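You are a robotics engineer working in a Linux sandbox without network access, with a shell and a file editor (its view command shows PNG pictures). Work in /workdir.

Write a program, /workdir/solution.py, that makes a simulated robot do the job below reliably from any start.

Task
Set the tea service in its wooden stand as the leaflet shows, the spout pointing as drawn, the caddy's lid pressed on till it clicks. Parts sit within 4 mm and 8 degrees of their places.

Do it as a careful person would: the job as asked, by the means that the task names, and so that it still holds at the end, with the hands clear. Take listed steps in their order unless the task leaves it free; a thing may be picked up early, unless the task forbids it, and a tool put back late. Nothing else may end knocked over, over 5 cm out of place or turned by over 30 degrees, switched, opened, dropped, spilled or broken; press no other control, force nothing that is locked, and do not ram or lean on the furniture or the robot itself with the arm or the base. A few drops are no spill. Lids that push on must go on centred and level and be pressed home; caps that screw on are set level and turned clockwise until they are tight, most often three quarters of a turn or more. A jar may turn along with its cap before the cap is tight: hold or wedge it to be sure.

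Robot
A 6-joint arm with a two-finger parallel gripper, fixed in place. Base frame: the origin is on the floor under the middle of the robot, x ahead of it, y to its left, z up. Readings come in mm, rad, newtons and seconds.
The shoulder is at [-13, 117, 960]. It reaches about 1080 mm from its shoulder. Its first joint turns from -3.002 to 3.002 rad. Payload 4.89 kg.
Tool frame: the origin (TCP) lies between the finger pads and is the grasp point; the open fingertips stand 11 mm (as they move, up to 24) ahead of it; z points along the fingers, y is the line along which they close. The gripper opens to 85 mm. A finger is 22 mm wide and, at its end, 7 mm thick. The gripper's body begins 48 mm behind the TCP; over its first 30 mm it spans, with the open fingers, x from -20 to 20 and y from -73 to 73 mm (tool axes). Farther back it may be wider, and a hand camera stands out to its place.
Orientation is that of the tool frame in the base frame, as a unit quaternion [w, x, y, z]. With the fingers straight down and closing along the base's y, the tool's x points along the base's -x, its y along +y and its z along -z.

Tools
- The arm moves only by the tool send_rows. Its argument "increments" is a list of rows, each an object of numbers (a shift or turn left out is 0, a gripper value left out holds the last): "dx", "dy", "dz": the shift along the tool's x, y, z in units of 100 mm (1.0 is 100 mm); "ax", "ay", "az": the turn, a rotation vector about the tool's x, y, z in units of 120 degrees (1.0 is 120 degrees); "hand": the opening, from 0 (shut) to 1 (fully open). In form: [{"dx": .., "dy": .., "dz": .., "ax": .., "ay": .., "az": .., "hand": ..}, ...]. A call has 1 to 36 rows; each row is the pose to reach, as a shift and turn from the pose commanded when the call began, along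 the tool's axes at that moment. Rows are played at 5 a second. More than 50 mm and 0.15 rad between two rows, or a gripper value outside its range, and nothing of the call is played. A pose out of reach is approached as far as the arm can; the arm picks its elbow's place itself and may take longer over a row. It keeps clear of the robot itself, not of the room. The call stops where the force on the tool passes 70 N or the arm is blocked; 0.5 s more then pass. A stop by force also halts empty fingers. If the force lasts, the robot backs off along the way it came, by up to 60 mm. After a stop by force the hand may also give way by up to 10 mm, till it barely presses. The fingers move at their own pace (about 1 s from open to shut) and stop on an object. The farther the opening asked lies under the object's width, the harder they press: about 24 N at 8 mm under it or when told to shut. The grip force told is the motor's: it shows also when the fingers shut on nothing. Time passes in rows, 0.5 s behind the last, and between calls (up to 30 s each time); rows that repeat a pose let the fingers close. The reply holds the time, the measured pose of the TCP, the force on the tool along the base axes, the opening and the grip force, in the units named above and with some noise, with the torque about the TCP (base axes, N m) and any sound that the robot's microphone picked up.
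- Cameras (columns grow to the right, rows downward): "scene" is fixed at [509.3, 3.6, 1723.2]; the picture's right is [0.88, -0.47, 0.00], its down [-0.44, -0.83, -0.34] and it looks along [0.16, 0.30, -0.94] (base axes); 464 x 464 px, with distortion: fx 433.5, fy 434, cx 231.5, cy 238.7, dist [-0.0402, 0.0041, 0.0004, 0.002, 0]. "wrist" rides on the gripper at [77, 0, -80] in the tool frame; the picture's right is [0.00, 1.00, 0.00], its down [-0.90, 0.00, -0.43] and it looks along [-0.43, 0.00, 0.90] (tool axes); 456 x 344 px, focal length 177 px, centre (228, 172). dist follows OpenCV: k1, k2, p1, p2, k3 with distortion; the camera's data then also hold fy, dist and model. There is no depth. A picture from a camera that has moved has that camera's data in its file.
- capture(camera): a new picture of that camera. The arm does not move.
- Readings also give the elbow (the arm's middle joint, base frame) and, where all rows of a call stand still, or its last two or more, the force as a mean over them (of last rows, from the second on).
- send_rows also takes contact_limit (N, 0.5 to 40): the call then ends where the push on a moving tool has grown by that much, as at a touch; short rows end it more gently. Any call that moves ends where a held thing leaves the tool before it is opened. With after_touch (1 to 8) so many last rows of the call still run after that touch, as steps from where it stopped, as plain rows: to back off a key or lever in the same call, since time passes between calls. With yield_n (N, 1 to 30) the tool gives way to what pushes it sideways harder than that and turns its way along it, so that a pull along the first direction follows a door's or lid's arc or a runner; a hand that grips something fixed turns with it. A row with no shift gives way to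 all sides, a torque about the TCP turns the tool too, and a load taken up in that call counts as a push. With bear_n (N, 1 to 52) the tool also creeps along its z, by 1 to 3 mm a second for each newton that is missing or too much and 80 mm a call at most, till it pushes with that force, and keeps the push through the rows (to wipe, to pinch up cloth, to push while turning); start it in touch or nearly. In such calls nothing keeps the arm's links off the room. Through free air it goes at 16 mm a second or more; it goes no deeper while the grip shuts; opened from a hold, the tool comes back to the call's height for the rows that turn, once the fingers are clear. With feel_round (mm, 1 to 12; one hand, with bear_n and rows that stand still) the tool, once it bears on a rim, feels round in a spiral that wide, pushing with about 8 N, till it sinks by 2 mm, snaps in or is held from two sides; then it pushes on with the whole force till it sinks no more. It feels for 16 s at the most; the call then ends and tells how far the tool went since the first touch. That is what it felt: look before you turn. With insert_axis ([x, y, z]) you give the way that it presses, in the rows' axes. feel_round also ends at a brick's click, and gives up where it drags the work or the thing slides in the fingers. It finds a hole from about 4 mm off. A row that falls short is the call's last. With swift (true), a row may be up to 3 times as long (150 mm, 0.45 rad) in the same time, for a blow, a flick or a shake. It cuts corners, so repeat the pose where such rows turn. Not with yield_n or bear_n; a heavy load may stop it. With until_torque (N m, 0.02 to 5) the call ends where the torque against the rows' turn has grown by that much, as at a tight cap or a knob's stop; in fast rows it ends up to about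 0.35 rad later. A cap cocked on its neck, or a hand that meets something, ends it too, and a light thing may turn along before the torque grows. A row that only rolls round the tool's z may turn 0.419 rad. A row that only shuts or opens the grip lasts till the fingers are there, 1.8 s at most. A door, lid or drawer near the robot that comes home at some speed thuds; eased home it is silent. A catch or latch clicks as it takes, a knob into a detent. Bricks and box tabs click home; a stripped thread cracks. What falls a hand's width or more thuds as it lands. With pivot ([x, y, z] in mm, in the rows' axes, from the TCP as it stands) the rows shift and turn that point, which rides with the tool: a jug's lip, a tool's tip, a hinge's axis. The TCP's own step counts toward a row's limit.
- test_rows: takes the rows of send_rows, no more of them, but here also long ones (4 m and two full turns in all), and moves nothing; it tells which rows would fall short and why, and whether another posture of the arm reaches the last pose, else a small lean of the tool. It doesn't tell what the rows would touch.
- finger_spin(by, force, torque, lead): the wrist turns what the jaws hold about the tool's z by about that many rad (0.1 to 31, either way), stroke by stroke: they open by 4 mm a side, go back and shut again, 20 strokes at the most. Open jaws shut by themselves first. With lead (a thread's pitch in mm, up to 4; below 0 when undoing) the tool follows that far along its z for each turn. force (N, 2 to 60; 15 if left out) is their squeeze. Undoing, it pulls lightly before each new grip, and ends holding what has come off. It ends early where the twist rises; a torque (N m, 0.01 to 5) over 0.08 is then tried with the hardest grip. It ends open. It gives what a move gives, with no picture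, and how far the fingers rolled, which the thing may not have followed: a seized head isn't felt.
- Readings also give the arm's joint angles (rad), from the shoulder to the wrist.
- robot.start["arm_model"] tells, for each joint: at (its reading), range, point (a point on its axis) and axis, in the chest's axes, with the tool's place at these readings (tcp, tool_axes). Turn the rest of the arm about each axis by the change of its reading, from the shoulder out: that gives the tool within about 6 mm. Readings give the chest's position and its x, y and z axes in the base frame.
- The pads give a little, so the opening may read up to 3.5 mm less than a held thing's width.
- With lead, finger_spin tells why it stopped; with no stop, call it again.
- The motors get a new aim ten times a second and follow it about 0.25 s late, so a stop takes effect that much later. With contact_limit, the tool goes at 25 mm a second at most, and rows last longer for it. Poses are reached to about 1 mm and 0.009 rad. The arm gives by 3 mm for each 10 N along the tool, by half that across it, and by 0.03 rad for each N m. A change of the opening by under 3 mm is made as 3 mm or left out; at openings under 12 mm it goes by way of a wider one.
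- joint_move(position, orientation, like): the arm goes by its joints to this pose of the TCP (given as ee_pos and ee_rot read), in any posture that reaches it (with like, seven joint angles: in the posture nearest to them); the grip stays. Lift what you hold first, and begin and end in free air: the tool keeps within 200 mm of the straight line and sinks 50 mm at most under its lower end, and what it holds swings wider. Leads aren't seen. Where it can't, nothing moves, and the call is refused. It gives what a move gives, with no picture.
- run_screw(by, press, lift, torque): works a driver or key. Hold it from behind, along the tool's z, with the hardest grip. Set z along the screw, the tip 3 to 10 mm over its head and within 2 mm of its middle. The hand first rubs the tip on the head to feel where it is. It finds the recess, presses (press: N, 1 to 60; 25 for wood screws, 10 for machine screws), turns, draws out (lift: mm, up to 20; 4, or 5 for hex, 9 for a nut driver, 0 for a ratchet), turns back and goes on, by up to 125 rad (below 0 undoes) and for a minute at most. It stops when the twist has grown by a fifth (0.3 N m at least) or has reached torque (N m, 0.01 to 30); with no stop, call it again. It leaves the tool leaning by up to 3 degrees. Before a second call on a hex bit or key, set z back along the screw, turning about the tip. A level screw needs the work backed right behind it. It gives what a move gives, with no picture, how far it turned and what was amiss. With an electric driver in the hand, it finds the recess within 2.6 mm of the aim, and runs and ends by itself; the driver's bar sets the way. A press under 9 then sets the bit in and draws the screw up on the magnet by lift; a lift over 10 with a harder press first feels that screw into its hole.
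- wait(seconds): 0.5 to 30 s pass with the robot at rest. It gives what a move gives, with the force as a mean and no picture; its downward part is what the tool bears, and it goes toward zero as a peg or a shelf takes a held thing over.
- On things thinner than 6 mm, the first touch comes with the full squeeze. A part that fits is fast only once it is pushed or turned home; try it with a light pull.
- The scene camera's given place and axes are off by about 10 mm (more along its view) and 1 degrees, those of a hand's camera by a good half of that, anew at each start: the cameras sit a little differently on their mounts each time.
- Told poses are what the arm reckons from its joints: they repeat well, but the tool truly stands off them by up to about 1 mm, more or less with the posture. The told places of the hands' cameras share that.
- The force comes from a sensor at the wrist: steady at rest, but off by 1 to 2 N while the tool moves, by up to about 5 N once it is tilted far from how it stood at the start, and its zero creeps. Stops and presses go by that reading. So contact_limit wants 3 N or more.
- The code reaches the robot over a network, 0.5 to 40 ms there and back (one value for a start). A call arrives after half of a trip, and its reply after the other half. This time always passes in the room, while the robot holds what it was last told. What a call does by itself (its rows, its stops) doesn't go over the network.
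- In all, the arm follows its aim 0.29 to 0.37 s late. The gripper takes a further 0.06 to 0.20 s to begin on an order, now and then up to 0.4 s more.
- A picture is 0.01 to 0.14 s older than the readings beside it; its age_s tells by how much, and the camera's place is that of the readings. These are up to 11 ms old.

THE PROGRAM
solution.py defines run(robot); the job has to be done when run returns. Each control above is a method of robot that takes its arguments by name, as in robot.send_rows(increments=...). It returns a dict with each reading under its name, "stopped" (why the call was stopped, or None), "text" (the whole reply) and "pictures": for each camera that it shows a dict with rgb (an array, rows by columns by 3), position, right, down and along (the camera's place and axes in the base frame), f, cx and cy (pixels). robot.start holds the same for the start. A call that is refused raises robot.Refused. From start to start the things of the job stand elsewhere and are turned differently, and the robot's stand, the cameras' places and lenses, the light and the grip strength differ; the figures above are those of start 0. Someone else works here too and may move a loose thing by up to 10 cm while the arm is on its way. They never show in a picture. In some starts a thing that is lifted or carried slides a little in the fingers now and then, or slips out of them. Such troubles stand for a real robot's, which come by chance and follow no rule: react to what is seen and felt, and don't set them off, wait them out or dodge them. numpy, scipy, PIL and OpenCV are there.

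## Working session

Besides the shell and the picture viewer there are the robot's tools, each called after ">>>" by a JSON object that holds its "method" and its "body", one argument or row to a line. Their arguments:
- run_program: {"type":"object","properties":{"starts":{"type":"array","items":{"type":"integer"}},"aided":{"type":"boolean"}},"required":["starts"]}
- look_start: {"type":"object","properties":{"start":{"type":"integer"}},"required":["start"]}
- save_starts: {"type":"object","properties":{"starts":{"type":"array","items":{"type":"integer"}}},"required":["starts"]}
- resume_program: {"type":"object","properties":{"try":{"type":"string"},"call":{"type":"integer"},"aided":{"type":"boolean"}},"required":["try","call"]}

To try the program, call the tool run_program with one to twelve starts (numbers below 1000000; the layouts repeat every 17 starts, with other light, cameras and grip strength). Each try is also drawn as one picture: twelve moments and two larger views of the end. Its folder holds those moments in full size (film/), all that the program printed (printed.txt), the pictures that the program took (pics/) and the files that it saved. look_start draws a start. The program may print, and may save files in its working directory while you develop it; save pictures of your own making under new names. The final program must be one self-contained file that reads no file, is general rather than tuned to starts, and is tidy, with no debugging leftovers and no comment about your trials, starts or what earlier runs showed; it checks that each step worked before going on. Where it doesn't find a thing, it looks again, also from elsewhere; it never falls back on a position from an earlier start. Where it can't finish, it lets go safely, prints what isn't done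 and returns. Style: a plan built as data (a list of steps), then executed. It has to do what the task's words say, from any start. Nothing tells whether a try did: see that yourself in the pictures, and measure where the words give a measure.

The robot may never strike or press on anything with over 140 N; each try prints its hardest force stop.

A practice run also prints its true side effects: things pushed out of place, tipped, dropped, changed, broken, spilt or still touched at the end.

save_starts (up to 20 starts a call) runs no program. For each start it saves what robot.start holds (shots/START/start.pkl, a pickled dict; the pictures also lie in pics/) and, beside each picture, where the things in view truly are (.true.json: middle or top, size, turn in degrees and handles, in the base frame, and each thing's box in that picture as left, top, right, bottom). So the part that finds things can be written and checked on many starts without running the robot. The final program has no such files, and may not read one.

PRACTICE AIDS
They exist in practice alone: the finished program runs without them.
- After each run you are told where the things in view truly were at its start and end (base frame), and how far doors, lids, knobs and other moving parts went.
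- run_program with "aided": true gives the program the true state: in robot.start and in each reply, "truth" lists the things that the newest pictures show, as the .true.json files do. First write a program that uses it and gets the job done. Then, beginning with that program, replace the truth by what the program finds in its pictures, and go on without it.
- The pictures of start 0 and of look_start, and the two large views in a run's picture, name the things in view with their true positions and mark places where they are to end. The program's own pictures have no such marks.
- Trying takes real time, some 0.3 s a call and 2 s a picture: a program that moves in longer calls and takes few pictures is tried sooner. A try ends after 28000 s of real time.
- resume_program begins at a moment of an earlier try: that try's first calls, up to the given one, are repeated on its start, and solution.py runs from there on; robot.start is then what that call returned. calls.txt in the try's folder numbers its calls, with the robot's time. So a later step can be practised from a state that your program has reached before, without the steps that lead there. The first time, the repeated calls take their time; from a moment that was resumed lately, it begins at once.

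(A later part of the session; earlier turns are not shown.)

```bash
cd /workdir && cat src/a_geometry.py src/b_shapes.py src/c_vision.py
```

```text
"""Sets the tea service in its wooden stand, in the order of the leaflet.

The hand camera is calibrated on the stand.  Every part is then found by fitting its
shape to several pictures, gripped, measured again in the hand, lowered into its place
by feel and checked there.  Lengths are in mm, poses are 4 x 4 matrices in the base frame.
"""
import copy
from collections import namedtuple
from functools import lru_cache

import cv2
import numpy as np
from scipy import ndimage
from scipy.spatial.transform import Rotation

UP = np.array([0.0, 0.0, 1.0])


# ------------------------------------------------------------------ poses

def unit(v):
    v = np.asarray(v, float)
    return v / np.maximum(np.linalg.norm(v, axis=-1, keepdims=True), 1e-12)


def turn(vector):
    """The rotation matrix of a rotation vector."""
    return cv2.Rodrigues(np.asarray(vector, float))[0]


def turn_vector(matrix):
    return Rotation.from_matrix(matrix).as_rotvec()


def about_z(degrees):
    return turn(UP * np.radians(degrees))


def heading(degrees):
    return about_z(degrees)[:, 0]


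def bearing(v):
    return float(np.degrees(np.arctan2(v[1], v[0])))


def wrap(degrees):
    return (degrees + 180.0) % 360.0 - 180.0


def tipped(degrees, toward):
    """The rotation that tips the vertical toward a bearing."""
    return turn(heading(toward + 90) * np.radians(degrees))


def angle_between(a, b):
    return float(np.degrees(np.arccos(np.clip(np.dot(a, b), -1, 1))))


def pose(place=(0, 0, 0), axes=None):
    result = np.eye(4)
    result[:3, 3] = place
    if axes is not None:
        result[:3, :3] = axes
    return result


def inverse(p):
    return pose(-p[:3, :3].T @ p[:3, 3], p[:3, :3].T)


def carry(p, points):
    """Points given in the frame p, in the frame that p is given in."""
    return np.asarray(points, float) @ p[:3, :3].T + p[:3, 3]


def shifted(p, by):
    return pose(p[:3, 3] + by, p[:3, :3])


def tilt_of(p):
    return angle_between(p[:3, 2], UP)


def levelled(p):
    """The pose p stood upright by the shortest turn."""
    return pose(p[:3, 3], tipped(-tilt_of(p), bearing(p[:3, 2])) @ p[:3, :3])


def middle_of(body):
    return carry(body.pose, body.shape.middle)


def moved(body, before):
    """About how far a body's rim has gone from an earlier pose."""
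    turning = np.linalg.norm(turn_vector(body.pose[:3, :3] @ before.pose[:3, :3].T))
    return np.linalg.norm(middle_of(body) - middle_of(before)) + 0.6 * turning * body.shape.span


def circle(count):
    a = (np.arange(count) + 0.5) * 2 * np.pi / count
    return np.stack([np.cos(a), np.sin(a), np.zeros(count)], 1)


# ------------------------------------------------------------------ shapes

(NOTHING, GLAZE, WHITE, CLAY, HOLLOW, LACQUER, TEA, GOLD, GILT, STEEL, SHEEN, MESH,
 WALNUT, POCKET, FELT, BOARD) = range(16)

Edges = namedtuple("Edges", "points across before beyond")


class Solid:
    """A turned part.  Its profile runs from the foot's middle up the outside and down
    the inside, as (radius, height, material of the next face); tubes are lines of
    (x, height, radius) for a spout or a handle."""

    def __init__(self, profile, tubes=()):
        rows = np.array(profile, float)
        self.r, self.z = rows[:, 0], rows[:, 1]
        self.radius, self.height = self.r.max(), self.z.max()
        self.middle = UP * self.height / 2
        dr, dz = np.diff(self.r), np.diff(self.z)
        self.normals = unit(np.stack([dz, -dr], 1))
        self.rise = np.where(dz == 0, 0.01, dz)
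        self.slope = dr / self.rise
        beads, runs = [np.zeros((0, 3))], [np.zeros((0, 3))]
        for tube in map(np.array, tubes):
            for a, b in zip(tube[:-1], tube[1:]):
                beads.append(np.linspace(a, b, int(np.linalg.norm(b - a) / 2.5) + 2)[1:])
                runs.append(np.tile(unit([b[0] - a[0], 0, b[1] - a[1]]), (len(beads[-1]), 1)))
        beads, self.bead_runs = np.vstack(beads), np.vstack(runs)
        self.beads = np.stack([beads[:, 0], 0 * beads[:, 0], beads[:, 1]], 1)
        self.bead_radii = beads[:, 2]
        self.materials = np.concatenate([rows[:-1, 2], [rows[1, 2]] * len(beads), [NOTHING]]).astype(int)
        self.span = max(np.hypot(self.r, self.z - self.height / 2).max(),
                        (np.linalg.norm(self.beads - self.middle, axis=1) + self.bead_radii).max(initial=0))
        self.outside = np.vstack([rows[:self.z.argmax() + 1, :2], [0, self.height]])
        rings = [circle(20) * r + UP * z for r, z in self.outside if r > 0]
        self.skin = np.vstack(rings + [self.beads + d * self.bead_radii[:, None] for d in (UP, -UP)])

    def cast(self, eye, rays):
        """How far unit rays from the eye go, and the material that they meet."""
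        at_eye = self.r[:-1] + self.slope * (eye[2] - self.z[:-1])
        grow = rays[:, 2:] * self.slope
        a = (rays[:, :2] ** 2).sum(1, keepdims=True) - grow ** 2
        b = (rays[:, :2] @ eye[:2])[:, None] - grow * at_eye
        with np.errstate(all="ignore"):
            root = np.sqrt(b * b - a * (eye[:2] @ eye[:2] - at_eye ** 2))
            both = np.stack([(-b - root) / a, (-b + root) / a])
            share = (eye[2] + both * rays[:, 2:] - self.z[:-1]) / self.rise
            depth = np.where((share >= 0) & (share <= 1) & (both > 0), both, np.inf).min(0)
            if len(self.beads):
                offset = self.beads - eye
                along = rays @ offset.T
                half = np.sqrt(along ** 2 - (offset ** 2).sum(1) + self.bead_radii ** 2)
                depth = np.hstack([depth, np.where(half > 0, along - half, np.inf)])
        nearest = depth.min(1)
        return nearest, self.materials[np.where(np.isfinite(nearest), depth.argmin(1), -1)]

    def lines(self, eye, spacing):
        """Points of rings and outlines, with their directions and outward normals."""
        for i in np.flatnonzero(self.r[1:-1] > 0) + 1:
            ring = circle(int(np.clip(2 * np.pi * self.r[i] / spacing, 8, 64)))
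            n = unit(self.normals[i - 1] + self.normals[i])
            yield ring * self.r[i] + UP * self.z[i], ring[:, [1, 0, 2]] * [-1, 1, 0], ring * n[0] + UP * n[1]
        away, toward = np.hypot(eye[0], eye[1]), np.arctan2(eye[1], eye[0])
        for i, (nr, nz) in enumerate(self.normals):
            cosine = (nr * self.r[i] + nz * (self.z[i] - eye[2])) / (max(nr, 1e-9) * away + 1e-9)
            count = int(round(np.hypot(self.r[i + 1] - self.r[i], self.rise[i]) / spacing))
            if abs(cosine) < 1 and count:
                share = (np.arange(count)[:, None] + 0.5) / count
                for a in (toward - np.arccos(cosine), toward + np.arccos(cosine)):
                    out = np.array([np.cos(a), np.sin(a), 0])
                    run = out * (self.r[i + 1] - self.r[i]) + UP * self.rise[i]
                    yield (out * self.r[i] + UP * self.z[i] + share * run,
                           np.tile(run, (count, 1)), np.tile(out * nr + UP * nz, (count, 1)))
        if len(self.beads):
            out = unit(np.cross(self.bead_runs, self.beads - eye))
            for side in (out, -out):
                yield self.beads + side * self.bead_radii[:, None], self.bead_runs, side

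    def distance(self, points):
        """How far points are from the part, taken as filled."""
        r, z = np.hypot(points[:, 0], points[:, 1]), points[:, 2]
        offset, run = np.column_stack([r, z])[:, None] - self.outside[:-1], np.diff(self.outside, axis=0)
        share = np.clip((offset * run).sum(2) / ((run ** 2).sum(1) + 1e-9), 0, 1)
        result = np.linalg.norm(offset - share[..., None] * run, axis=2).min(1)
        result[r < np.interp(z, self.outside[:, 1], self.outside[:, 0], 0, 0)] *= -1
        for bead, radius in zip(self.beads[::2], self.bead_radii[::2]):
            result = np.minimum(result, np.linalg.norm(points - bead, axis=-1) - radius)
        return result


class Slab:
    """A flat block with round pockets (x, y, radius); its origin is the middle of its top."""

    def __init__(self, size, material, pockets=(), depth=0.0):
        self.size, self.material, self.depth = np.array(size, float), material, depth
        self.pockets = np.array(pockets, float).reshape(-1, 3)
        self.middle = -UP * self.size[2] / 2
        self.span = np.linalg.norm(self.size) / 2

    def cast(self, eye, rays):
        with np.errstate(all="ignore"):
            walls = np.stack([(self.middle + s * self.size / 2 - eye) / rays for s in (-1, 1)])
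            enter, leave = walls.min(0).max(1), walls.max(0).min(1)
            hit = (enter < leave) & (enter > 0)
            depth, material = np.where(hit, enter, np.inf), np.where(hit, self.material, NOTHING)
            to_top, to_floor = -eye[2] / rays[:, 2], (-self.depth - eye[2]) / rays[:, 2]
            level = (rays[:, :2] ** 2).sum(1)
            for x, y, radius in self.pockets:
                offset = np.array([x, y]) - eye[:2]
                along = rays[:, :2] @ offset / level
                half = np.sqrt(along ** 2 - (offset @ offset - radius ** 2) / level)
                inside = hit & (np.abs(to_top - along) < half)
                depth = np.where(inside, np.minimum(to_floor, along + half), depth)
                material = np.where(inside, np.where(to_floor < along + half, FELT, POCKET), material)
        return depth, material

    def lines(self, eye, spacing):
        corners = np.array([[1, 1, 0], [-1, 1, 0], [-1, -1, 0], [1, -1, 0]]) * self.size / 2
        for a, b in zip(corners, np.roll(corners, -1, 0)):
            points = np.linspace(a, b, int(np.linalg.norm(b - a) / spacing / 2) + 3)[1:-1]
            run, out = np.tile(b - a, (len(points), 1)), np.tile(unit(a + b), (len(points), 1))
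            yield points, run, unit(out + UP)
            if len(self.pockets):
                yield points - UP * self.size[2], run, out
        for x, y, radius in self.pockets:
            ring = circle(int(np.clip(2 * np.pi * radius / spacing, 8, 40)))
            for drop in (0, self.depth):
                yield ring * radius + [x, y, -drop], ring[:, [1, 0, 2]] * [-1, 1, 0], unit(UP - ring)

    def distance(self, points):
        return (np.abs(points - self.middle) - self.size / 2).max(-1)


def visible_edges(shape, eye, pixel):
    """The edges of a shape that show from the eye, a pixel being so many mm wide there."""
    points, runs, normals = map(np.vstack, zip(*shape.lines(eye, 2.5 * pixel)))
    sight = points + 0.2 * normals - eye
    seen = shape.cast(eye, unit(sight))[0] > np.linalg.norm(sight, axis=1) - 0.05
    points, runs = points[seen], runs[seen]
    across = unit(np.cross(runs, points - eye))
    offsets = np.array([-0.25, 0.25, -1.2, 1.2])[:, None, None] * pixel
    depth, material = shape.cast(eye, unit(points + offsets * across - eye).reshape(-1, 3))
    depth, material = np.minimum(depth, 1e4).reshape(4, -1), material.reshape(4, -1)
    keep = (material[0] != material[1]) | (np.abs(depth[0] - depth[1]) > 8)
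    flip = depth[0] > depth[1]
    across[flip] *= -1
    before = np.where(flip, material[3], material[2])
    beyond = np.where(flip, material[2], material[3])
    return Edges(points[keep], across[keep], before[keep], beyond[keep])


POCKETS = {"teapot": (-66, 33, 37), "pitcher": (36, 36, 27.9), "caddy": (103.1, 36, 24),
           "cup 1": (-102, -50, 22.5), "cup 2": (-34, -50, 22.5),
           "cup 3": (34, -50, 22.5), "cup 4": (102, -50, 22.5)}
STAND = Slab((280, 170, 32), WALNUT, list(POCKETS.values()), depth=16)
TRAY = Slab((600, 310, 9), BOARD)

SHAPES = {
    "teapot": Solid([(0, 0, CLAY), (31, 0, CLAY), (34.8, 4.5, CLAY), (35.7, 30, CLAY), (33.8, 37.5, CLAY),
                     (24.8, 52.6, CLAY), (22, 53, HOLLOW), (32, 29, HOLLOW), (31, 4, HOLLOW), (0, 4, HOLLOW)],
                    [[(-35, 28, 6.8), (-44, 32, 6), (-50.5, 37.5, 5.3), (-56, 49, 4)],
                     [(33, 44.5, 3.2), (47, 47, 3.2), (52.5, 44.5, 3.2), (55, 37, 3.2), (53, 29.5, 3.2),
                      (48, 26, 3.2), (35, 24.5, 3.2)]]),
    "teapot lid": Solid([(0, 0, CLAY), (21.2, 0, CLAY), (21.2, 7.3, CLAY), (26.6, 7.3, CLAY), (26.7, 10.8, CLAY),
                         (9, 16.4, CLAY), (4.5, 16.5, CLAY), (4.5, 20, CLAY), (8, 20.5, CLAY), (7.7, 28, CLAY),
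                         (0, 29, CLAY)]),
    "pitcher": Solid([(0, 0, GLAZE), (23, 0, GLAZE), (25.9, 3.5, GLAZE), (27.3, 62.2, GLAZE), (24.4, 62.2, WHITE),
                      (23, 4, WHITE), (0, 4, WHITE)]),
    "strainer": Solid([(0, 0, STEEL), (14.8, 0, STEEL), (22.7, 20, STEEL), (28.7, 20, STEEL), (29, 29.3, SHEEN),
                       (26, 29.5, STEEL), (19.5, 20, MESH), (13.2, 2.5, SHEEN), (0, 2.5, SHEEN)]),
    "caddy": Solid([(0, 0, LACQUER), (22.6, 0, LACQUER), (22.8, 62, LACQUER), (19.6, 62, HOLLOW), (20, 49.5, TEA),
                    (0, 49.5, TEA)]),
    "caddy lid": Solid([(0, 0, GOLD), (19.3, 0, GOLD), (19.5, 6, GOLD), (23, 6, GOLD), (23, 18, GILT),
                        (0, 18.2, GILT)]),
    "cup": Solid([(0, 0, GLAZE), (17.3, 0, GLAZE), (19.9, 3.8, GLAZE), (22.7, 38, GLAZE), (20.5, 38.2, WHITE),
                  (17.5, 4, WHITE), (0, 4, WHITE)]),
}


def fingertip(gap):
    """How far the fingertips stand ahead of the TCP at an opening."""
    return 57.15 * np.sqrt(1 - ((gap / 2 - 5.3) / 57.15) ** 2) - 32.4


def hand_boxes(gap):
    """The hand as boxes (low corner, high corner) in the tool frame: first the fingers'
    pads, backs and links, then the palm, the camera, its counterpart and the wrist."""
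    inner, tip = gap / 2, fingertip(gap)
    boxes = []
    for low, high in [((-11, inner, tip - 37.5), (11, inner + 7, tip)),
                      ((-8, inner + 7, tip - 45), (8, inner + 13.5, tip - 6)),
                      ((-19, inner - 2, tip - 60), (19, inner + 31, tip - 43)),
                      ((-19, 10, -90), (19, min(inner + 45, 73), tip - 60))]:
        boxes += [(low, high), ((low[0], -high[1], low[2]), (high[0], -low[1], high[2]))]
    return np.array(boxes + [((-20, -40, -98), (20, 40, -48)), ((58, -15, -112), (98, 15, -79)),
                             ((-54, -17, -118), (-30, 17, -79)), ((-38, -38, -240), (38, 38, -98))], float)


def box_points(low, high, spacing):
    """Points on the faces of a box."""
    grid = np.stack(np.meshgrid(*[np.linspace(a, b, int((b - a) / spacing) + 2) for a, b in zip(low, high)]), -1)
    points = grid.reshape(-1, 3)
    return points[(np.isclose(points, low) | np.isclose(points, high)).any(1)]


# ------------------------------------------------------------------ pictures

# Each material's hues, log(red / green) and log(blue / green), as strokes: from, to, width, share.
FELT_HUE = np.array([0.2, -0.69])
NEUTRAL = (-0.02, -0.02, 0.05, -0.15, 0.035)
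HUES = {
    NOTHING: [(-0.17, 0.07, -0.05, -0.03, 0.03, 0.85), (0.0, -0.06, 0.09, -0.2, 0.035, 0.15)],
    GLAZE: [(-0.24, -0.17, 0.1, -0.5, 0.05, 0.8), (-0.1, -0.12, -0.1, -0.35, 0.05, 0.2)],
    WHITE: [(0.02, -0.1, 0.06, -0.22, 0.035, 0.9), (-0.1, -0.2, 0.12, -0.3, 0.05, 0.1)],
    CLAY: [(0.4, -0.24, 0.78, -0.55, 0.065, 1.0)],
    HOLLOW: [(0.5, -0.35, 1.0, -0.7, 0.15, 0.6), (0.8, -0.2, 1.6, -0.4, 0.2, 0.4)],
    LACQUER: [(0.85, -0.55, 1.9, -0.8, 0.2, 0.9), (0.35, -0.2, 0.8, -0.7, 0.12, 0.1)],
    TEA: [(-0.04, -0.26, 0.05, -0.26, 0.05, 0.9), (0.05, -0.26, 0.6, -0.35, 0.06, 0.1)],
    GOLD: [(0.48, -1.0, 0.55, -1.9, 0.1, 0.8), (0.25, -0.8, 0.3, -1.4, 0.1, 0.2)],
    GILT: [(0.3, -1.2, 0.2, -0.95, 0.07, 0.7), (0.2, -0.95, 0.0, -0.45, 0.05, 0.18), (0, -0.45, 0, -0.03, 0.03, 0.12)],
    STEEL: [NEUTRAL + (0.8,), (0.1, -0.25, 0.32, -0.7, 0.05, 0.2)],
    SHEEN: [NEUTRAL + (1.0,)],
    MESH: [NEUTRAL + (1.0,)],
    WALNUT: [(0.1, -0.08, 0.5, -0.38, 0.045, 0.75), (0.45, -0.45, 0.5, -0.9, 0.08, 0.25)],
    POCKET: [(0.42, -0.5, 0.48, -1.1, 0.1, 0.7), (0.2, -0.7, 0.45, -0.3, 0.08, 0.3)],
    FELT: [(0.19, -0.68, 0.24, -0.72, 0.04, 1.0)],
    BOARD: [(0.17, -0.38, 0.29, -0.56, 0.03, 1.0)],
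}
HUE_LOW, HUE_STEP, HUE_CELLS = np.array([-0.6, -2.0]), 0.02, 128
BRIGHTNESS = np.array([10, 16, 25, 40, 70, 140])


def hue_table():
    """Log likelihood of each material, by brightness (dark hues are noisy) and hue."""
    hues = HUE_LOW + HUE_STEP * (np.indices((HUE_CELLS, HUE_CELLS)).transpose(1, 2, 0) + 0.5)
    table = np.full((len(BRIGHTNESS), HUE_CELLS, HUE_CELLS, len(HUES)), 0.15)
    for material, strokes in HUES.items():
        for *ends, width, share in strokes:
            start, run = np.array(ends[:2]), np.subtract(ends[2:], ends[:2])
            nearest = start + np.clip((hues - start) @ run / (run @ run), 0, 1)[..., None] * run
            spread = np.hypot(width, 1.5 / BRIGHTNESS)[:, None, None]
            area = 2 * np.pi * spread ** 2 + 2.5 * spread * np.linalg.norm(run)
            table[..., material] += share / area * np.exp(-0.5 * ((hues - nearest) ** 2).sum(2) / spread ** 2)
    return np.log(table).astype(np.float32)


HUE_TABLE = hue_table()


class Mount:
    """What has been learnt about the hand camera: its offset from the told pose, and its colour cast."""

    def __init__(self):
        self.error = np.zeros(6)
        self.cast = np.zeros(2)

    @property
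    def offset(self):
        return pose(self.error[:3], turn(self.error[3:]))


class View:
    """A picture of the hand camera, prepared for fitting shapes to it."""

    def __init__(self, picture, mount, tool, gap):
        self.rgb, self.mount, self.tool, self.gap = picture["rgb"], mount, tool, gap
        axes = np.array([picture["right"], picture["down"], picture["along"]], float).T
        self.told = pose(picture["position"], Rotation.from_matrix(axes).as_matrix())
        self.focal = float(picture["f"])
        self.centre = np.array([picture["cx"], picture["cy"]]) - 0.5
        smooth = cv2.GaussianBlur(self.rgb.astype(np.float32), (0, 0), 0.7)
        grey = smooth.mean(2)
        self.signal = np.dstack([grey, 1.2 * (smooth[..., 0] - smooth[..., 1]), 0.8 * (smooth[..., 2] - smooth[..., 1])])
        self.level = cv2.GaussianBlur(grey, (0, 0), 2.0) + 20
        self.hue = np.log(smooth[..., [0, 2]] + 4) - np.log(smooth[..., 1:2] + 4)
        self.shade = np.digitize(grey, BRIGHTNESS[1:] * 0.8).astype(np.uint8)
        self.free = self.unhidden()
        gx, gy = (cv2.Sobel(self.signal, -1, k, 1 - k) / (8 * self.level[..., None]) for k in (1, 0))
        grain = np.dstack([(a * b).sum(2) for a, b in ((gx, gx), (gx, gy), (gy, gy))]) * self.free[..., None]
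        grain = cv2.GaussianBlur(grain, (0, 0), 0.9)
        self.grain = grain / (grain[..., :1] + grain[..., 2:] + 0.04 ** 2)

    @property
    def pose(self):
        return self.told @ self.mount.offset

    def from_hand(self):
        """The same view, with poses counted in the tool frame."""
        view = copy.copy(self)
        view.told, view.tool = inverse(self.tool) @ self.told, pose()
        return view

    def project(self, points):
        local = carry(inverse(self.pose), points)
        return local[..., :2] / np.maximum(local[..., 2:], 1.0) * self.focal + self.centre

    def rays(self, pixels):
        flat = (pixels - self.centre) / self.focal
        return unit(np.column_stack([flat, np.ones(len(flat))])) @ self.pose[:3, :3].T

    def likelihood(self, rows, columns):
        """The log likelihood of every material at these pixels."""
        cell = np.clip((self.hue[rows, columns] - self.mount.cast - HUE_LOW) / HUE_STEP, 0, HUE_CELLS - 1).astype(int)
        return HUE_TABLE[self.shade[rows, columns], cell[..., 0], cell[..., 1]]

    def unhidden(self):
        """The part of the picture that the hand doesn't cover."""
        free = np.zeros(self.rgb.shape[:2], np.uint8)
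        free[2:-2, 2:-2] = 1
        margin = 1.5 if self.mount.error.any() else 7.0
        for low, high in hand_boxes(self.gap)[:9]:
            corners = box_points(np.maximum(low, -80) - margin, high + margin, 1e3)
            outline = cv2.convexHull(np.int32(self.project(carry(self.tool, corners)).round()))
            cv2.fillConvexPoly(free, outline, 0)
        return free.astype(np.float32)


def sample(image, pixels):
    """The picture's values at rows of pixels (any number of rows, by any number of columns)."""
    return cv2.remap(image, np.float32(pixels), None, cv2.INTER_LINEAR, borderMode=cv2.BORDER_REPLICATE)


Body = namedtuple("Body", "shape pose")


def hidden(eye, points, others):
    """Which points lie behind other bodies."""
    result = np.zeros(len(points), bool)
    far = np.linalg.norm(points - eye, axis=1)
    rays = (points - eye) / far[:, None]
    for shape, place in others:
        offset = carry(place, shape.middle) - eye
        near = np.flatnonzero(offset @ offset - (rays @ offset) ** 2 < shape.span ** 2)
        if len(near):
            depth = shape.cast(carry(inverse(place), eye), rays[near] @ place[:3, :3])[0]
            result[near[depth < far[near] - 2]] = True
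    return result


class Outline:
    """The edges of a body in one view."""

    def __init__(self, view, body, others=()):
        eye = view.pose[:3, 3]
        local = carry(inverse(body.pose), eye)
        edges = visible_edges(body.shape, local, np.linalg.norm(local - body.shape.middle) / view.focal)
        points = carry(body.pose, edges.points)
        keep = (points - eye) @ view.pose[:3, 2] > 20
        if keep.any():
            keep &= (sample(view.free, view.project(points)[None])[0] > 0.99) & ~hidden(eye, points, others)
        self.view, self.edges = view, Edges(*(column[keep] for column in edges))
        self.count = int(keep.sum())

    def place(self, body_pose):
        """The edge points in the room and in the picture, and the edges' normals there."""
        points = carry(body_pose, self.edges.points)
        axes = self.view.pose[:3, :3]
        normals = unit((self.edges.across @ body_pose[:3, :3].T @ axes)[:, :2])
        return points, self.view.project(points), normals

    def evidence(self, pixels, normals, steps):
        """How much the picture looks like each edge, at steps along its normal (0 to 1)."""
        view = self.view
        line = pixels[:, None] + steps[None, :, None] * normals[:, None]
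        along = (normals[:, ::-1] * [-1, 1])[:, None]
        change = sum(sample(view.signal, line + 0.6 * normals[:, None] + k * along)
                     - sample(view.signal, line - 0.6 * normals[:, None] + k * along) for k in (-1, 0, 1)) / 3
        strength = np.linalg.norm(change, axis=2) / sample(view.level, line) * (sample(view.free, line) > 0.99)
        return strength

    def hold(self, body_pose, shifts):
        """For each shift of the body: roughly how well the picture bears out its edges (0 to 1)."""
        points, _, normals = self.place(body_pose)
        x, y = normals.T
        grain = sample(self.view.grain, self.view.project(points + shifts[:, None]))
        return (grain * np.column_stack([x * x, 2 * x * y, y * y])).sum(2).mean(1)

    def matches(self, body_pose, width):
        """For each edge: how far the picture's edge lies from it, in pixels, and a weight."""
        points, pixels, normals = self.place(body_pose)
        steps = np.arange(-2.5 * width - 1, 2.5 * width + 1.01, 0.5)
        strength = self.evidence(pixels, normals, steps)
        left, mid, right = strength[:, :-2], strength[:, 1:-1], strength[:, 2:]
        peaks = (mid > left) & (mid >= right)
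        where = steps[1:-1] + 0.25 * (right - left) / np.maximum(2 * mid - left - right, 1e-6) * peaks
        weight = peaks * mid ** 2 / (mid ** 2 + 0.08 ** 2) * np.exp(-0.5 * (where / width) ** 2)
        total = weight.sum(1)
        return points, normals, (weight * where).sum(1) / (total + 1e-6), total / (total + 0.15)


def fit(body, views, others=(), widths=(3, 2, 1.4, 1, 0.7), stiffness=(0,) * 6, anchor=None, mount=None):
    """Moves a body till its edges lie on those of the views.  stiffness (shift, then turn)
    ties it to the anchor pose; with a mount, the camera's offset is fitted too."""
    shape, place = body
    anchor = place if anchor is None else anchor
    tie = np.diag(np.concatenate([stiffness, [0.03] * 3, [5e3] * 3]))
    damping = np.diag([0.05] * 3 + [20.0] * 3 + ([0] * 6 if mount else [1e12] * 6))
    for width in widths:
        outlines = [o for o in (Outline(v, Body(shape, place), others) for v in views) if o.count > 5]
        for _ in range(3):
            middle = carry(place, shape.middle)
            drift = np.concatenate([middle - carry(anchor, shape.middle),
                                    turn_vector(place[:3, :3] @ anchor[:3, :3].T),
                                    mount.error if mount else np.zeros(6)])
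            normal, pull = tie + damping, -tie @ drift
            for outline in outlines:
                camera = outline.view.pose
                points, normals, offsets, weights = outline.matches(place, width)
                local = carry(inverse(camera), points)
                slope = np.column_stack([normals, -(normals * local[:, :2]).sum(1) / local[:, 2]])
                slope *= outline.view.focal / local[:, 2:]
                world = slope @ camera[:3, :3].T
                rows = np.hstack([world, np.cross(points - middle, world), -slope, -np.cross(local, slope)])
                normal = normal + rows.T @ (rows * weights[:, None])
                pull = pull + rows.T @ (offsets * weights)
            step = np.linalg.solve(normal, pull)
            axes = turn(step[3:6]) @ place[:3, :3]
            place = pose(middle + step[:3] - axes @ shape.middle, axes)
            if mount:
                mount.error = mount.error + step[6:]
    return Body(shape, place)
```

```bash
cd /workdir && cat src/d_search.py src/e_arm.py
```

```text
# ------------------------------------------------------------------ finding things

LEVEL = (0, 0, 0, 1e9, 1e9, 0)
LOOSE = (0.02, 0.02, 0.3, 30, 30, 30)

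# The materials that give each part away; the parts are looked for in this order, the plainest to see first.
TELLING = {"teapot": [CLAY, HOLLOW], "pitcher": [GLAZE, WHITE], "teapot lid": [CLAY], "cup": [GLAZE, WHITE],
           "caddy": [LACQUER], "caddy lid": [GOLD, GILT], "strainer": [STEEL, SHEEN]}


def support(body, views, others=()):
    """The share of a body's edges that the views bear out."""
    outlines = [o for o in (Outline(v, body, others) for v in views) if o.count > 5]
    weights = [o.matches(body.pose, 0.7)[3] for o in outlines]
    return float(np.concatenate(weights).mean()) if weights else 0.0


def ground_grid(middle, half, cell, height):
    """Points of a level square, as an array of x by y by 3."""
    steps = np.arange(-half, half + cell / 2, cell)
    x, y = np.meshgrid(middle[0] + steps, middle[1] + steps, indexing="ij")
    return np.dstack([x, y, np.full(x.shape, height)])


def find_stand(view, heights):
    """Matches the pattern of the pockets at every turn and height; gives the match and the stand."""
    cell, best = 5.0, (-1.0, None)
    yellow = -view.hue[..., 0] - view.hue[..., 1]
    spots = ground_grid((0, 0), 165, cell, 0)
    patterns = []
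    for degrees in range(0, 360, 4):
        local = spots @ about_z(degrees)
        inside = (np.abs(local[..., :2]) < STAND.size[:2] / 2 - 3).all(2)
        felt = (np.linalg.norm(local[..., None, :2] - STAND.pockets[:, :2], axis=3) < STAND.pockets[:, 2] - 2).any(2)
        pattern = (felt - felt[inside].mean()) * inside
        patterns.append((degrees, np.float32(pattern / np.linalg.norm(pattern)), np.float32(inside)))
    for height in heights:
        grid = ground_grid(view.pose[:2, 3] + [150, 0], 600, cell, height)
        pixels = view.project(grid)
        seen = sample(view.free, pixels)
        picture = np.clip(sample(yellow, pixels), -0.3, 0.6) * seen
        for degrees, pattern, inside in patterns:
            match, total, squares = (cv2.matchTemplate(image, kernel, cv2.TM_CCORR) for image, kernel in
                                     ((picture, pattern), (picture, inside), (picture ** 2, inside)))
            match /= np.sqrt(np.maximum(squares - total ** 2 / inside.sum(), 0) + 4)
            at = np.unravel_index(match.argmax(), match.shape)
            if match[at] > best[0]:
                best = float(match[at]), Body(STAND, pose(grid[tuple(np.add(at, len(spots) // 2))], about_z(degrees)))
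    return best


def colour_cast(stand, views):
    """The camera's colour cast, from the felt in the empty pockets."""
    floors = carry(stand.pose, np.vstack([circle(8) * r / 3 + [x, y, -STAND.depth] for x, y, r in STAND.pockets]))
    hues = []
    for view in views:
        eye, pixels = view.pose[:3, 3], view.project(floors)[None]
        clear = (sample(view.free, pixels)[0] > 0.99) & ~hidden(eye, floors, [stand])
        hues.append(sample(view.hue, pixels)[0][clear])
    return np.median(np.vstack(hues), 0) - FELT_HUE


def find_tray(stand, views):
    """The board under the stand: the place and turn at which it covers most of its colour."""
    cell, height = 4.0, stand.pose[2, 3] - STAND.size[2]
    grid = ground_grid(stand.pose[:2, 3], 600, cell, height)
    votes, count = np.zeros(grid.shape[:2], np.float32), 0.5
    for view in views:
        odds = view.likelihood(slice(None), slice(None))
        pixels = view.project(grid)
        seen = sample(view.free, pixels)
        votes += seen * sample(np.clip(odds[..., BOARD] - odds[..., NOTHING], -2, 2), pixels)
        count = count + seen
    spots, best = ground_grid((0, 0), 340, cell, 0), (-np.inf, None)
    for degrees in range(0, 180, 2):
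        pattern = np.float32((np.abs((spots @ about_z(degrees))[..., :2]) < TRAY.size[:2] / 2).all(2))
        match = cv2.matchTemplate(votes / count, pattern, cv2.TM_CCORR)
        at = np.unravel_index(match.argmax(), match.shape)
        if match[at] > best[0]:
            best = match[at], Body(TRAY, pose(grid[tuple(np.add(at, len(spots) // 2))], about_z(degrees)))
    return fit(best[1], views, [stand], widths=(4, 3, 2, 1.4, 1), stiffness=(0, 0, 1e6, 1e9, 1e9, 0))


class Patch:
    """Around a point: how much better each material explains a view than the known bodies do."""

    def __init__(self, view, middle, radius, known, stride=1):
        self.view, self.stride = view, stride
        eye, size = view.pose[:3, 3], np.array(view.free.shape[::-1])
        box = view.project(middle + box_points([-radius] * 3, [radius] * 3, 1e4))
        self.corner = np.clip(box.min(0), 0, size - 2).astype(int)
        end = np.clip(box.max(0), self.corner + 2, size).astype(int)
        rows, columns = np.mgrid[self.corner[1]:end[1]:stride, self.corner[0]:end[0]:stride]
        rays = view.rays(np.column_stack([columns.ravel(), rows.ravel()]))
        depth, material = np.full(len(rays), np.inf), np.full(len(rays), NOTHING)
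        for shape, place in known:
            offset = carry(place, shape.middle) - eye
            near = np.flatnonzero(offset @ offset - (rays @ offset) ** 2 < shape.span ** 2)
            far, met = shape.cast(carry(inverse(place), eye), rays[near] @ place[:3, :3])
            closer = far < depth[near]
            depth[near[closer]], material[near[closer]] = far[closer], met[closer]
        odds = view.likelihood(rows, columns)
        odds = np.clip(odds - np.take_along_axis(odds, material.reshape(rows.shape + (1,)), 2), -3, 3)
        self.odds = np.pad(odds * view.free[rows, columns, None], ((1, 1), (1, 1), (0, 0)))
        self.depth = np.pad(depth.reshape(rows.shape) * view.free[rows, columns].clip(1e-9), 1)
        self.depth[1:-1, 1:-1][view.free[rows, columns] == 0] = 0

    def at(self, points):
        """The cells that points fall into, and which of the points show."""
        cells = np.clip((self.view.project(points) - self.corner) / self.stride + 1.5,
                        0, np.array(self.depth.shape[::-1]) - 1).astype(int)
        rows, columns = cells[..., 1], cells[..., 0]
        return rows, columns, self.depth[rows, columns] > np.linalg.norm(points - self.view.pose[:3, 3], axis=-1) - 8

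    def gain(self, body, shifts):
        """For each shift of a body: the area that it explains, and the area that shows."""
        shape, place = body
        eye = carry(inverse(place), self.view.pose[:3, 3])
        sight = unit(shape.middle - eye)
        right = unit(np.cross(sight, [0.3, 0.5, 0.81]))
        step = shape.radius / 7
        grid = ground_grid((0, 0), shape.span * 1.1, step, 0).reshape(-1, 3)
        rays = unit(shape.middle + grid[:, :1] * right + grid[:, 1:2] * np.cross(sight, right) - eye)
        depth, material = shape.cast(eye, rays)
        met = material != NOTHING
        rows, columns, shows = self.at(carry(place, eye + rays[met] * depth[met, None]) + shifts[:, None])
        return (self.odds[rows, columns, material[met]] * shows).sum(1) * step ** 2 / 3, shows.sum(1) * step ** 2


def rest_height(point, ground):
    """The height of the furniture under a point; ground is the tray and the stand."""
    tray, stand = ground
    height = tray.pose[2, 3] - TRAY.size[2]
    for shape, place in (tray, stand):
        local = carry(inverse(place), point)
        if (np.abs(local[:2]) < shape.size[:2] / 2).all():
            sunk = (np.linalg.norm(shape.pockets[:, :2] - local[:2], axis=1) < shape.pockets[:, 2] / 3).any()
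            height = place[2, 3] - shape.depth * sunk
    return height


def resting(shape, spot, axes, height):
    """The pose of a shape so turned that lies on a level at this height, with its middle over a spot."""
    lowest = ((shape.skin - shape.middle) @ axes[2]).min()
    return pose(np.array([spot[0], spot[1], height - lowest]) - axes @ shape.middle, axes)


def attitudes(kind):
    """The ways that a part may stand, lean or lie."""
    lying = 55 if kind in ("strainer", "teapot lid") else 87
    axes = [np.eye(3)] + [tipped(20, toward) for toward in range(0, 360, 45)]
    if kind == "teapot":
        return [a @ about_z(spout) for a in axes[:1] + axes[1::2] for spout in range(0, 360, 20)]
    return axes + [tipped(lying, toward) for toward in range(0, 360, 24)] + [tipped(180, 0)]


class Sighting(namedtuple("Sighting", "body gain colour edges area")):
    @property
    def sure(self):
        return self.edges > 0.58 and self.colour + 2 * self.edges > 1.3


def judge(body, views, known, patches=None):
    """How well a body agrees with the views, in colour and in edges."""
    patches = patches or [Patch(v, middle_of(body), body.shape.span, known) for v in views]
    gain, area = np.sum([p.gain(body, np.zeros((1, 3))) for p in patches], 0)[:, 0]
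    edges = support(body, views, known)
    return Sighting(body, (gain + 2 * area * (edges - 0.4)) / len(views), gain / max(area, 300), edges, area / len(views))


def best_views(views, point, count):
    """The nearest views that show the surroundings of a point."""
    around = point + circle(12) * 35

    def merit(view):
        return sample(view.free, view.project(around)[None]).mean() ** 3 / np.linalg.norm(point - view.pose[:3, 3])

    ranked = sorted(views, key=merit, reverse=True)[:count]
    return [v for v in ranked if merit(v) > 0.25 * merit(ranked[0])] or ranked[:1]


def search_part(kind, spot, views, known, guesses=(), reach=15):
    """The pose of a part near a spot that agrees best with the views; known begins with the tray and the stand."""
    shape = SHAPES[kind]
    height = rest_height(spot, known[:2])
    middle = np.array([spot[0], spot[1], height + shape.height / 2])
    patches = [Patch(v, middle, shape.span + reach, known) for v in views]
    shifts = ground_grid((0, 0), reach, 3, 0).reshape(-1, 3)
    trials = []
    for axes in attitudes(kind):
        body = Body(shape, resting(shape, spot, axes, height))
        gains = np.zeros(len(shifts))
        for patch in patches:
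            outline, (gain, area) = Outline(patch.view, body), patch.gain(body, shifts)
            gains += gain + (2 * area * (outline.hold(body.pose, shifts) - 0.4) if outline.count > 5 else 0)
        trials.append((gains.max(), shifted(body.pose, shifts[gains.argmax()])))
    ranked = [place for _, place in sorted(trials, key=lambda t: -t[0])]
    upright = next(place for place in ranked if tilt_of(place) < 1)

    def refined(place):
        return judge(fit(Body(shape, place), views, known, (2.5, 1.6, 1, 0.7), LOOSE), views, known, patches)

    best = max(map(refined, [*guesses, upright] + [p for p in ranked[:4] if p is not upright]), key=lambda s: s.gain)
    if len(shape.beads):
        turns = [pose(axes=about_z(degrees)) for degrees in (0, -12, 12, 168, 180, 192)]
        best = max([best] + [refined(best.body.pose @ t) for t in turns], key=lambda s: s.gain)
    return best


def stood_up(body, views, known):
    """A part that seems nearly upright, fitted again as standing level."""
    if tilt_of(body.pose) > 5:
        return body
    return fit(Body(body.shape, levelled(body.pose)), views, known, (1.4, 1, 0.7), LEVEL)


def likely_spots(kind, views, known, margin):
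    """Spots up to a margin around the tray where a part's colour, or any round thing, is not explained yet."""
    shape, cell, tray, half = SHAPES[kind], 4.0, known[0], TRAY.size[0] / 2 + margin + 40
    grid = ground_grid(tray.pose[:2, 3], half, cell, tray.pose[2, 3] + shape.height / 2)
    blur = 0.45 * shape.radius / cell
    colour, curves, seen = 0, 0, 0.7
    for view in views:
        patch = Patch(view, tray.pose[:3, 3], half + 80, known, stride=2)
        rows, columns, shows = patch.at(grid)
        colour += ndimage.gaussian_filter(patch.odds[..., TELLING[kind]].max(2)[rows, columns].clip(0) * shows, blur)
        grain = sample(view.grain, view.project(grid)) * shows[..., None]
        xx, xy, yy = cv2.split(cv2.GaussianBlur(grain, (0, 0), 1.2 * blur))
        curves += xx + yy - np.hypot(xx - yy, 2 * xy)
        seen += ndimage.gaussian_filter(1.0 * shows, blur)
    heat = (colour / seen + 0.5) * (curves / seen + 0.02)
    inside = (np.abs(carry(inverse(tray.pose), grid)[..., :2]) - TRAY.size[:2] / 2).max(2) < margin
    heat *= inside
    for body in known[2:]:
        heat[np.linalg.norm(grid - middle_of(body), axis=2) < body.shape.radius + 8] = 0
    peaks = np.argwhere((heat == ndimage.maximum_filter(heat, 9)) & (heat > 0.15 * heat.max()))
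    return [grid[tuple(at)] for at in sorted(peaks, key=lambda at: -heat[tuple(at)])[:9]]


def overlap(a, b):
    """How deep one part reaches into another."""
    return -min(other.shape.distance(carry(inverse(other.pose) @ one.pose, np.vstack([one.shape.skin, one.shape.middle]))).min()
                for one, other in ((a, b), (b, a)))


def find_parts(kind, count, views, known, margin):
    """Up to so many parts of a kind that the views show, the surest first."""
    sightings = [search_part(kind, spot, best_views(views, spot, 4), known)
                 for spot in likely_spots(kind, views, known, margin)]
    found = []
    for sighting in sorted(sightings, key=lambda s: -s.gain):
        if sighting.sure and all(overlap(sighting.body, body) < 7 for body in known[2:] + found):
            found.append(sighting.body)
    return found[:count]
# ------------------------------------------------------------------ the arm

DOWN = np.diag([-1.0, 1.0, -1.0])
SHOULDER = np.array([60.0, 0.0, 960.0])
FULL_OPENING = 85.0

Posture = namedtuple("Posture", "swing roll stretch wrist")


class Trouble(Exception):
    """Something did not go as planned; the step is tried again from a new look."""


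def posture(tool):
    """The arm's first and last joint (degrees), its stretch, and the middles of the wrist's joints."""
    centre = tool[:3, 3] - 242 * tool[:3, 2]
    out = centre - SHOULDER
    swing = bearing(out) - np.degrees(np.arcsin(min(1.0, 133.8 / np.hypot(out[0], out[1]))))
    side = heading(swing + 90)
    ahead = unit(np.cross(tool[:3, 2], side))
    roll = bearing([-ahead @ tool[:3, 0], ahead @ tool[:3, 1]])
    wrist = centre - np.array([0 * ahead, 100 * ahead, 100 * ahead + 133.8 * side])
    return Posture(swing, roll, np.linalg.norm(wrist[2] - SHOULDER), wrist)


def lean_of(tool):
    return angle_between(-tool[:3, 2], UP)


def strain(tool):
    """How awkward a pose of the tool is for the arm; infinite where it is out of bounds."""
    if lean_of(tool) > 64:
        return np.inf
    arm = posture(tool)
    if not 300 < arm.stretch < 800 or abs(arm.roll) > 165:
        return np.inf
    return (lean_of(tool) / 30) ** 2 + 0.5 * (arm.roll / 150) ** 2 + max(0.0, arm.stretch - 770) / 15


def place_lean_yaw(tool):
    """A tool pose as numbers that can be blended without passing the last joint's stop."""
    lean = heading(bearing(-tool[:3, 2]) + 90) * np.radians(lean_of(tool))
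    arm = posture(tool)
    near = arm.swing - arm.roll
    yaw = near + wrap(bearing(-turn(-lean) @ tool[:3, 0]) - near)
    return np.concatenate([tool[:3, 3], lean, [np.radians(yaw)]])


def between(start, goal, pace):
    """Poses from one tool pose to another, at most pace apart."""
    a, b = place_lean_yaw(start), place_lean_yaw(goal)
    turning = np.linalg.norm(b[3:6] - a[3:6]) + abs(b[6] - a[6])
    count = int(max(np.linalg.norm(b[:3] - a[:3]) / pace, turning / 0.14)) + 1
    return [pose(p[:3], turn(p[3:6]) @ turn(UP * p[6]) @ DOWN) for p in np.linspace(a, b, count + 1)[1:]]


def raised(tool, height):
    return shifted(tool, UP * max(0.0, height - tool[2, 3]))


class Arm:
    """Sends the tool along paths of poses and keeps the newest readings."""

    def __init__(self, robot):
        self.robot, self.heard = robot, ""
        self.read(robot.start)
        self.aim, self.opening = self.tool, FULL_OPENING

    def read(self, reply):
        w, x, y, z = reply["ee_rot"]
        self.tool = pose(reply["ee_pos"], Rotation.from_quat([x, y, z, w]).as_matrix())
        self.gap, self.stopped = reply["finger_gap"], reply["stopped"]
        self.heard += str(reply.get("heard", ""))

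    def play(self, path, **options):
        """Follows a path; tells whether it got to the end without a stop."""
        while path:
            rows = []
            for target in path[:36]:
                step = inverse(self.aim) @ target
                turning = turn_vector(step[:3, :3])
                if np.linalg.norm(turning) > 2.8:
                    break
                values = [*step[:3, 3] / 100, *turning / np.radians(120), self.opening / FULL_OPENING]
                rows.append(dict(zip(("dx", "dy", "dz", "ax", "ay", "az", "hand"), map(float, values))))
            try:
                self.read(self.robot.send_rows(increments=rows, **options))
            except self.robot.Refused as refusal:
                raise Trouble(f"a move was refused ({refusal})") from refusal
            self.aim, path = path[len(rows) - 1], path[len(rows):]
            if self.stopped or np.linalg.norm(self.tool[:3, 3] - self.aim[:3, 3]) > 3:
                self.aim = self.tool
                return False
        return True

    def go(self, corners, pace=45):
        """Moves through free air, along straight lines from corner to corner."""
        path = [self.aim]
        for corner in corners:
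            if not np.allclose(corner, path[-1], atol=1e-3):
                path += between(path[-1], corner, pace) + [corner]
        if not self.play(path[1:]):
            raise Trouble(f"the arm was stopped on its way ({self.stopped or 'out of reach'})")

    def feel(self, goal, pace, limit):
        """Moves toward a pose till something is touched; tells whether something was."""
        return not self.play(between(self.aim, goal, pace), contact_limit=limit)

    def bear_down(self, force, **options):
        """Pushes straight down with a force for a moment."""
        self.play([self.aim] * 7, bear_n=force, insert_axis=(-self.aim[2, :3]).tolist(), **options)
        self.aim = self.tool

    def rise(self, by):
        """Goes straight up from a touch; the arm's give may leave it somewhat short."""
        self.play(between(self.aim, shifted(self.aim, UP * by), 12))

    def set_gap(self, opening):
        self.opening = min(opening, FULL_OPENING)
        for _ in range(3):
            before = self.gap
            self.play([self.aim])
            if abs(self.gap - self.opening) < 2 or abs(self.gap - before) < 0.5:
                break
```

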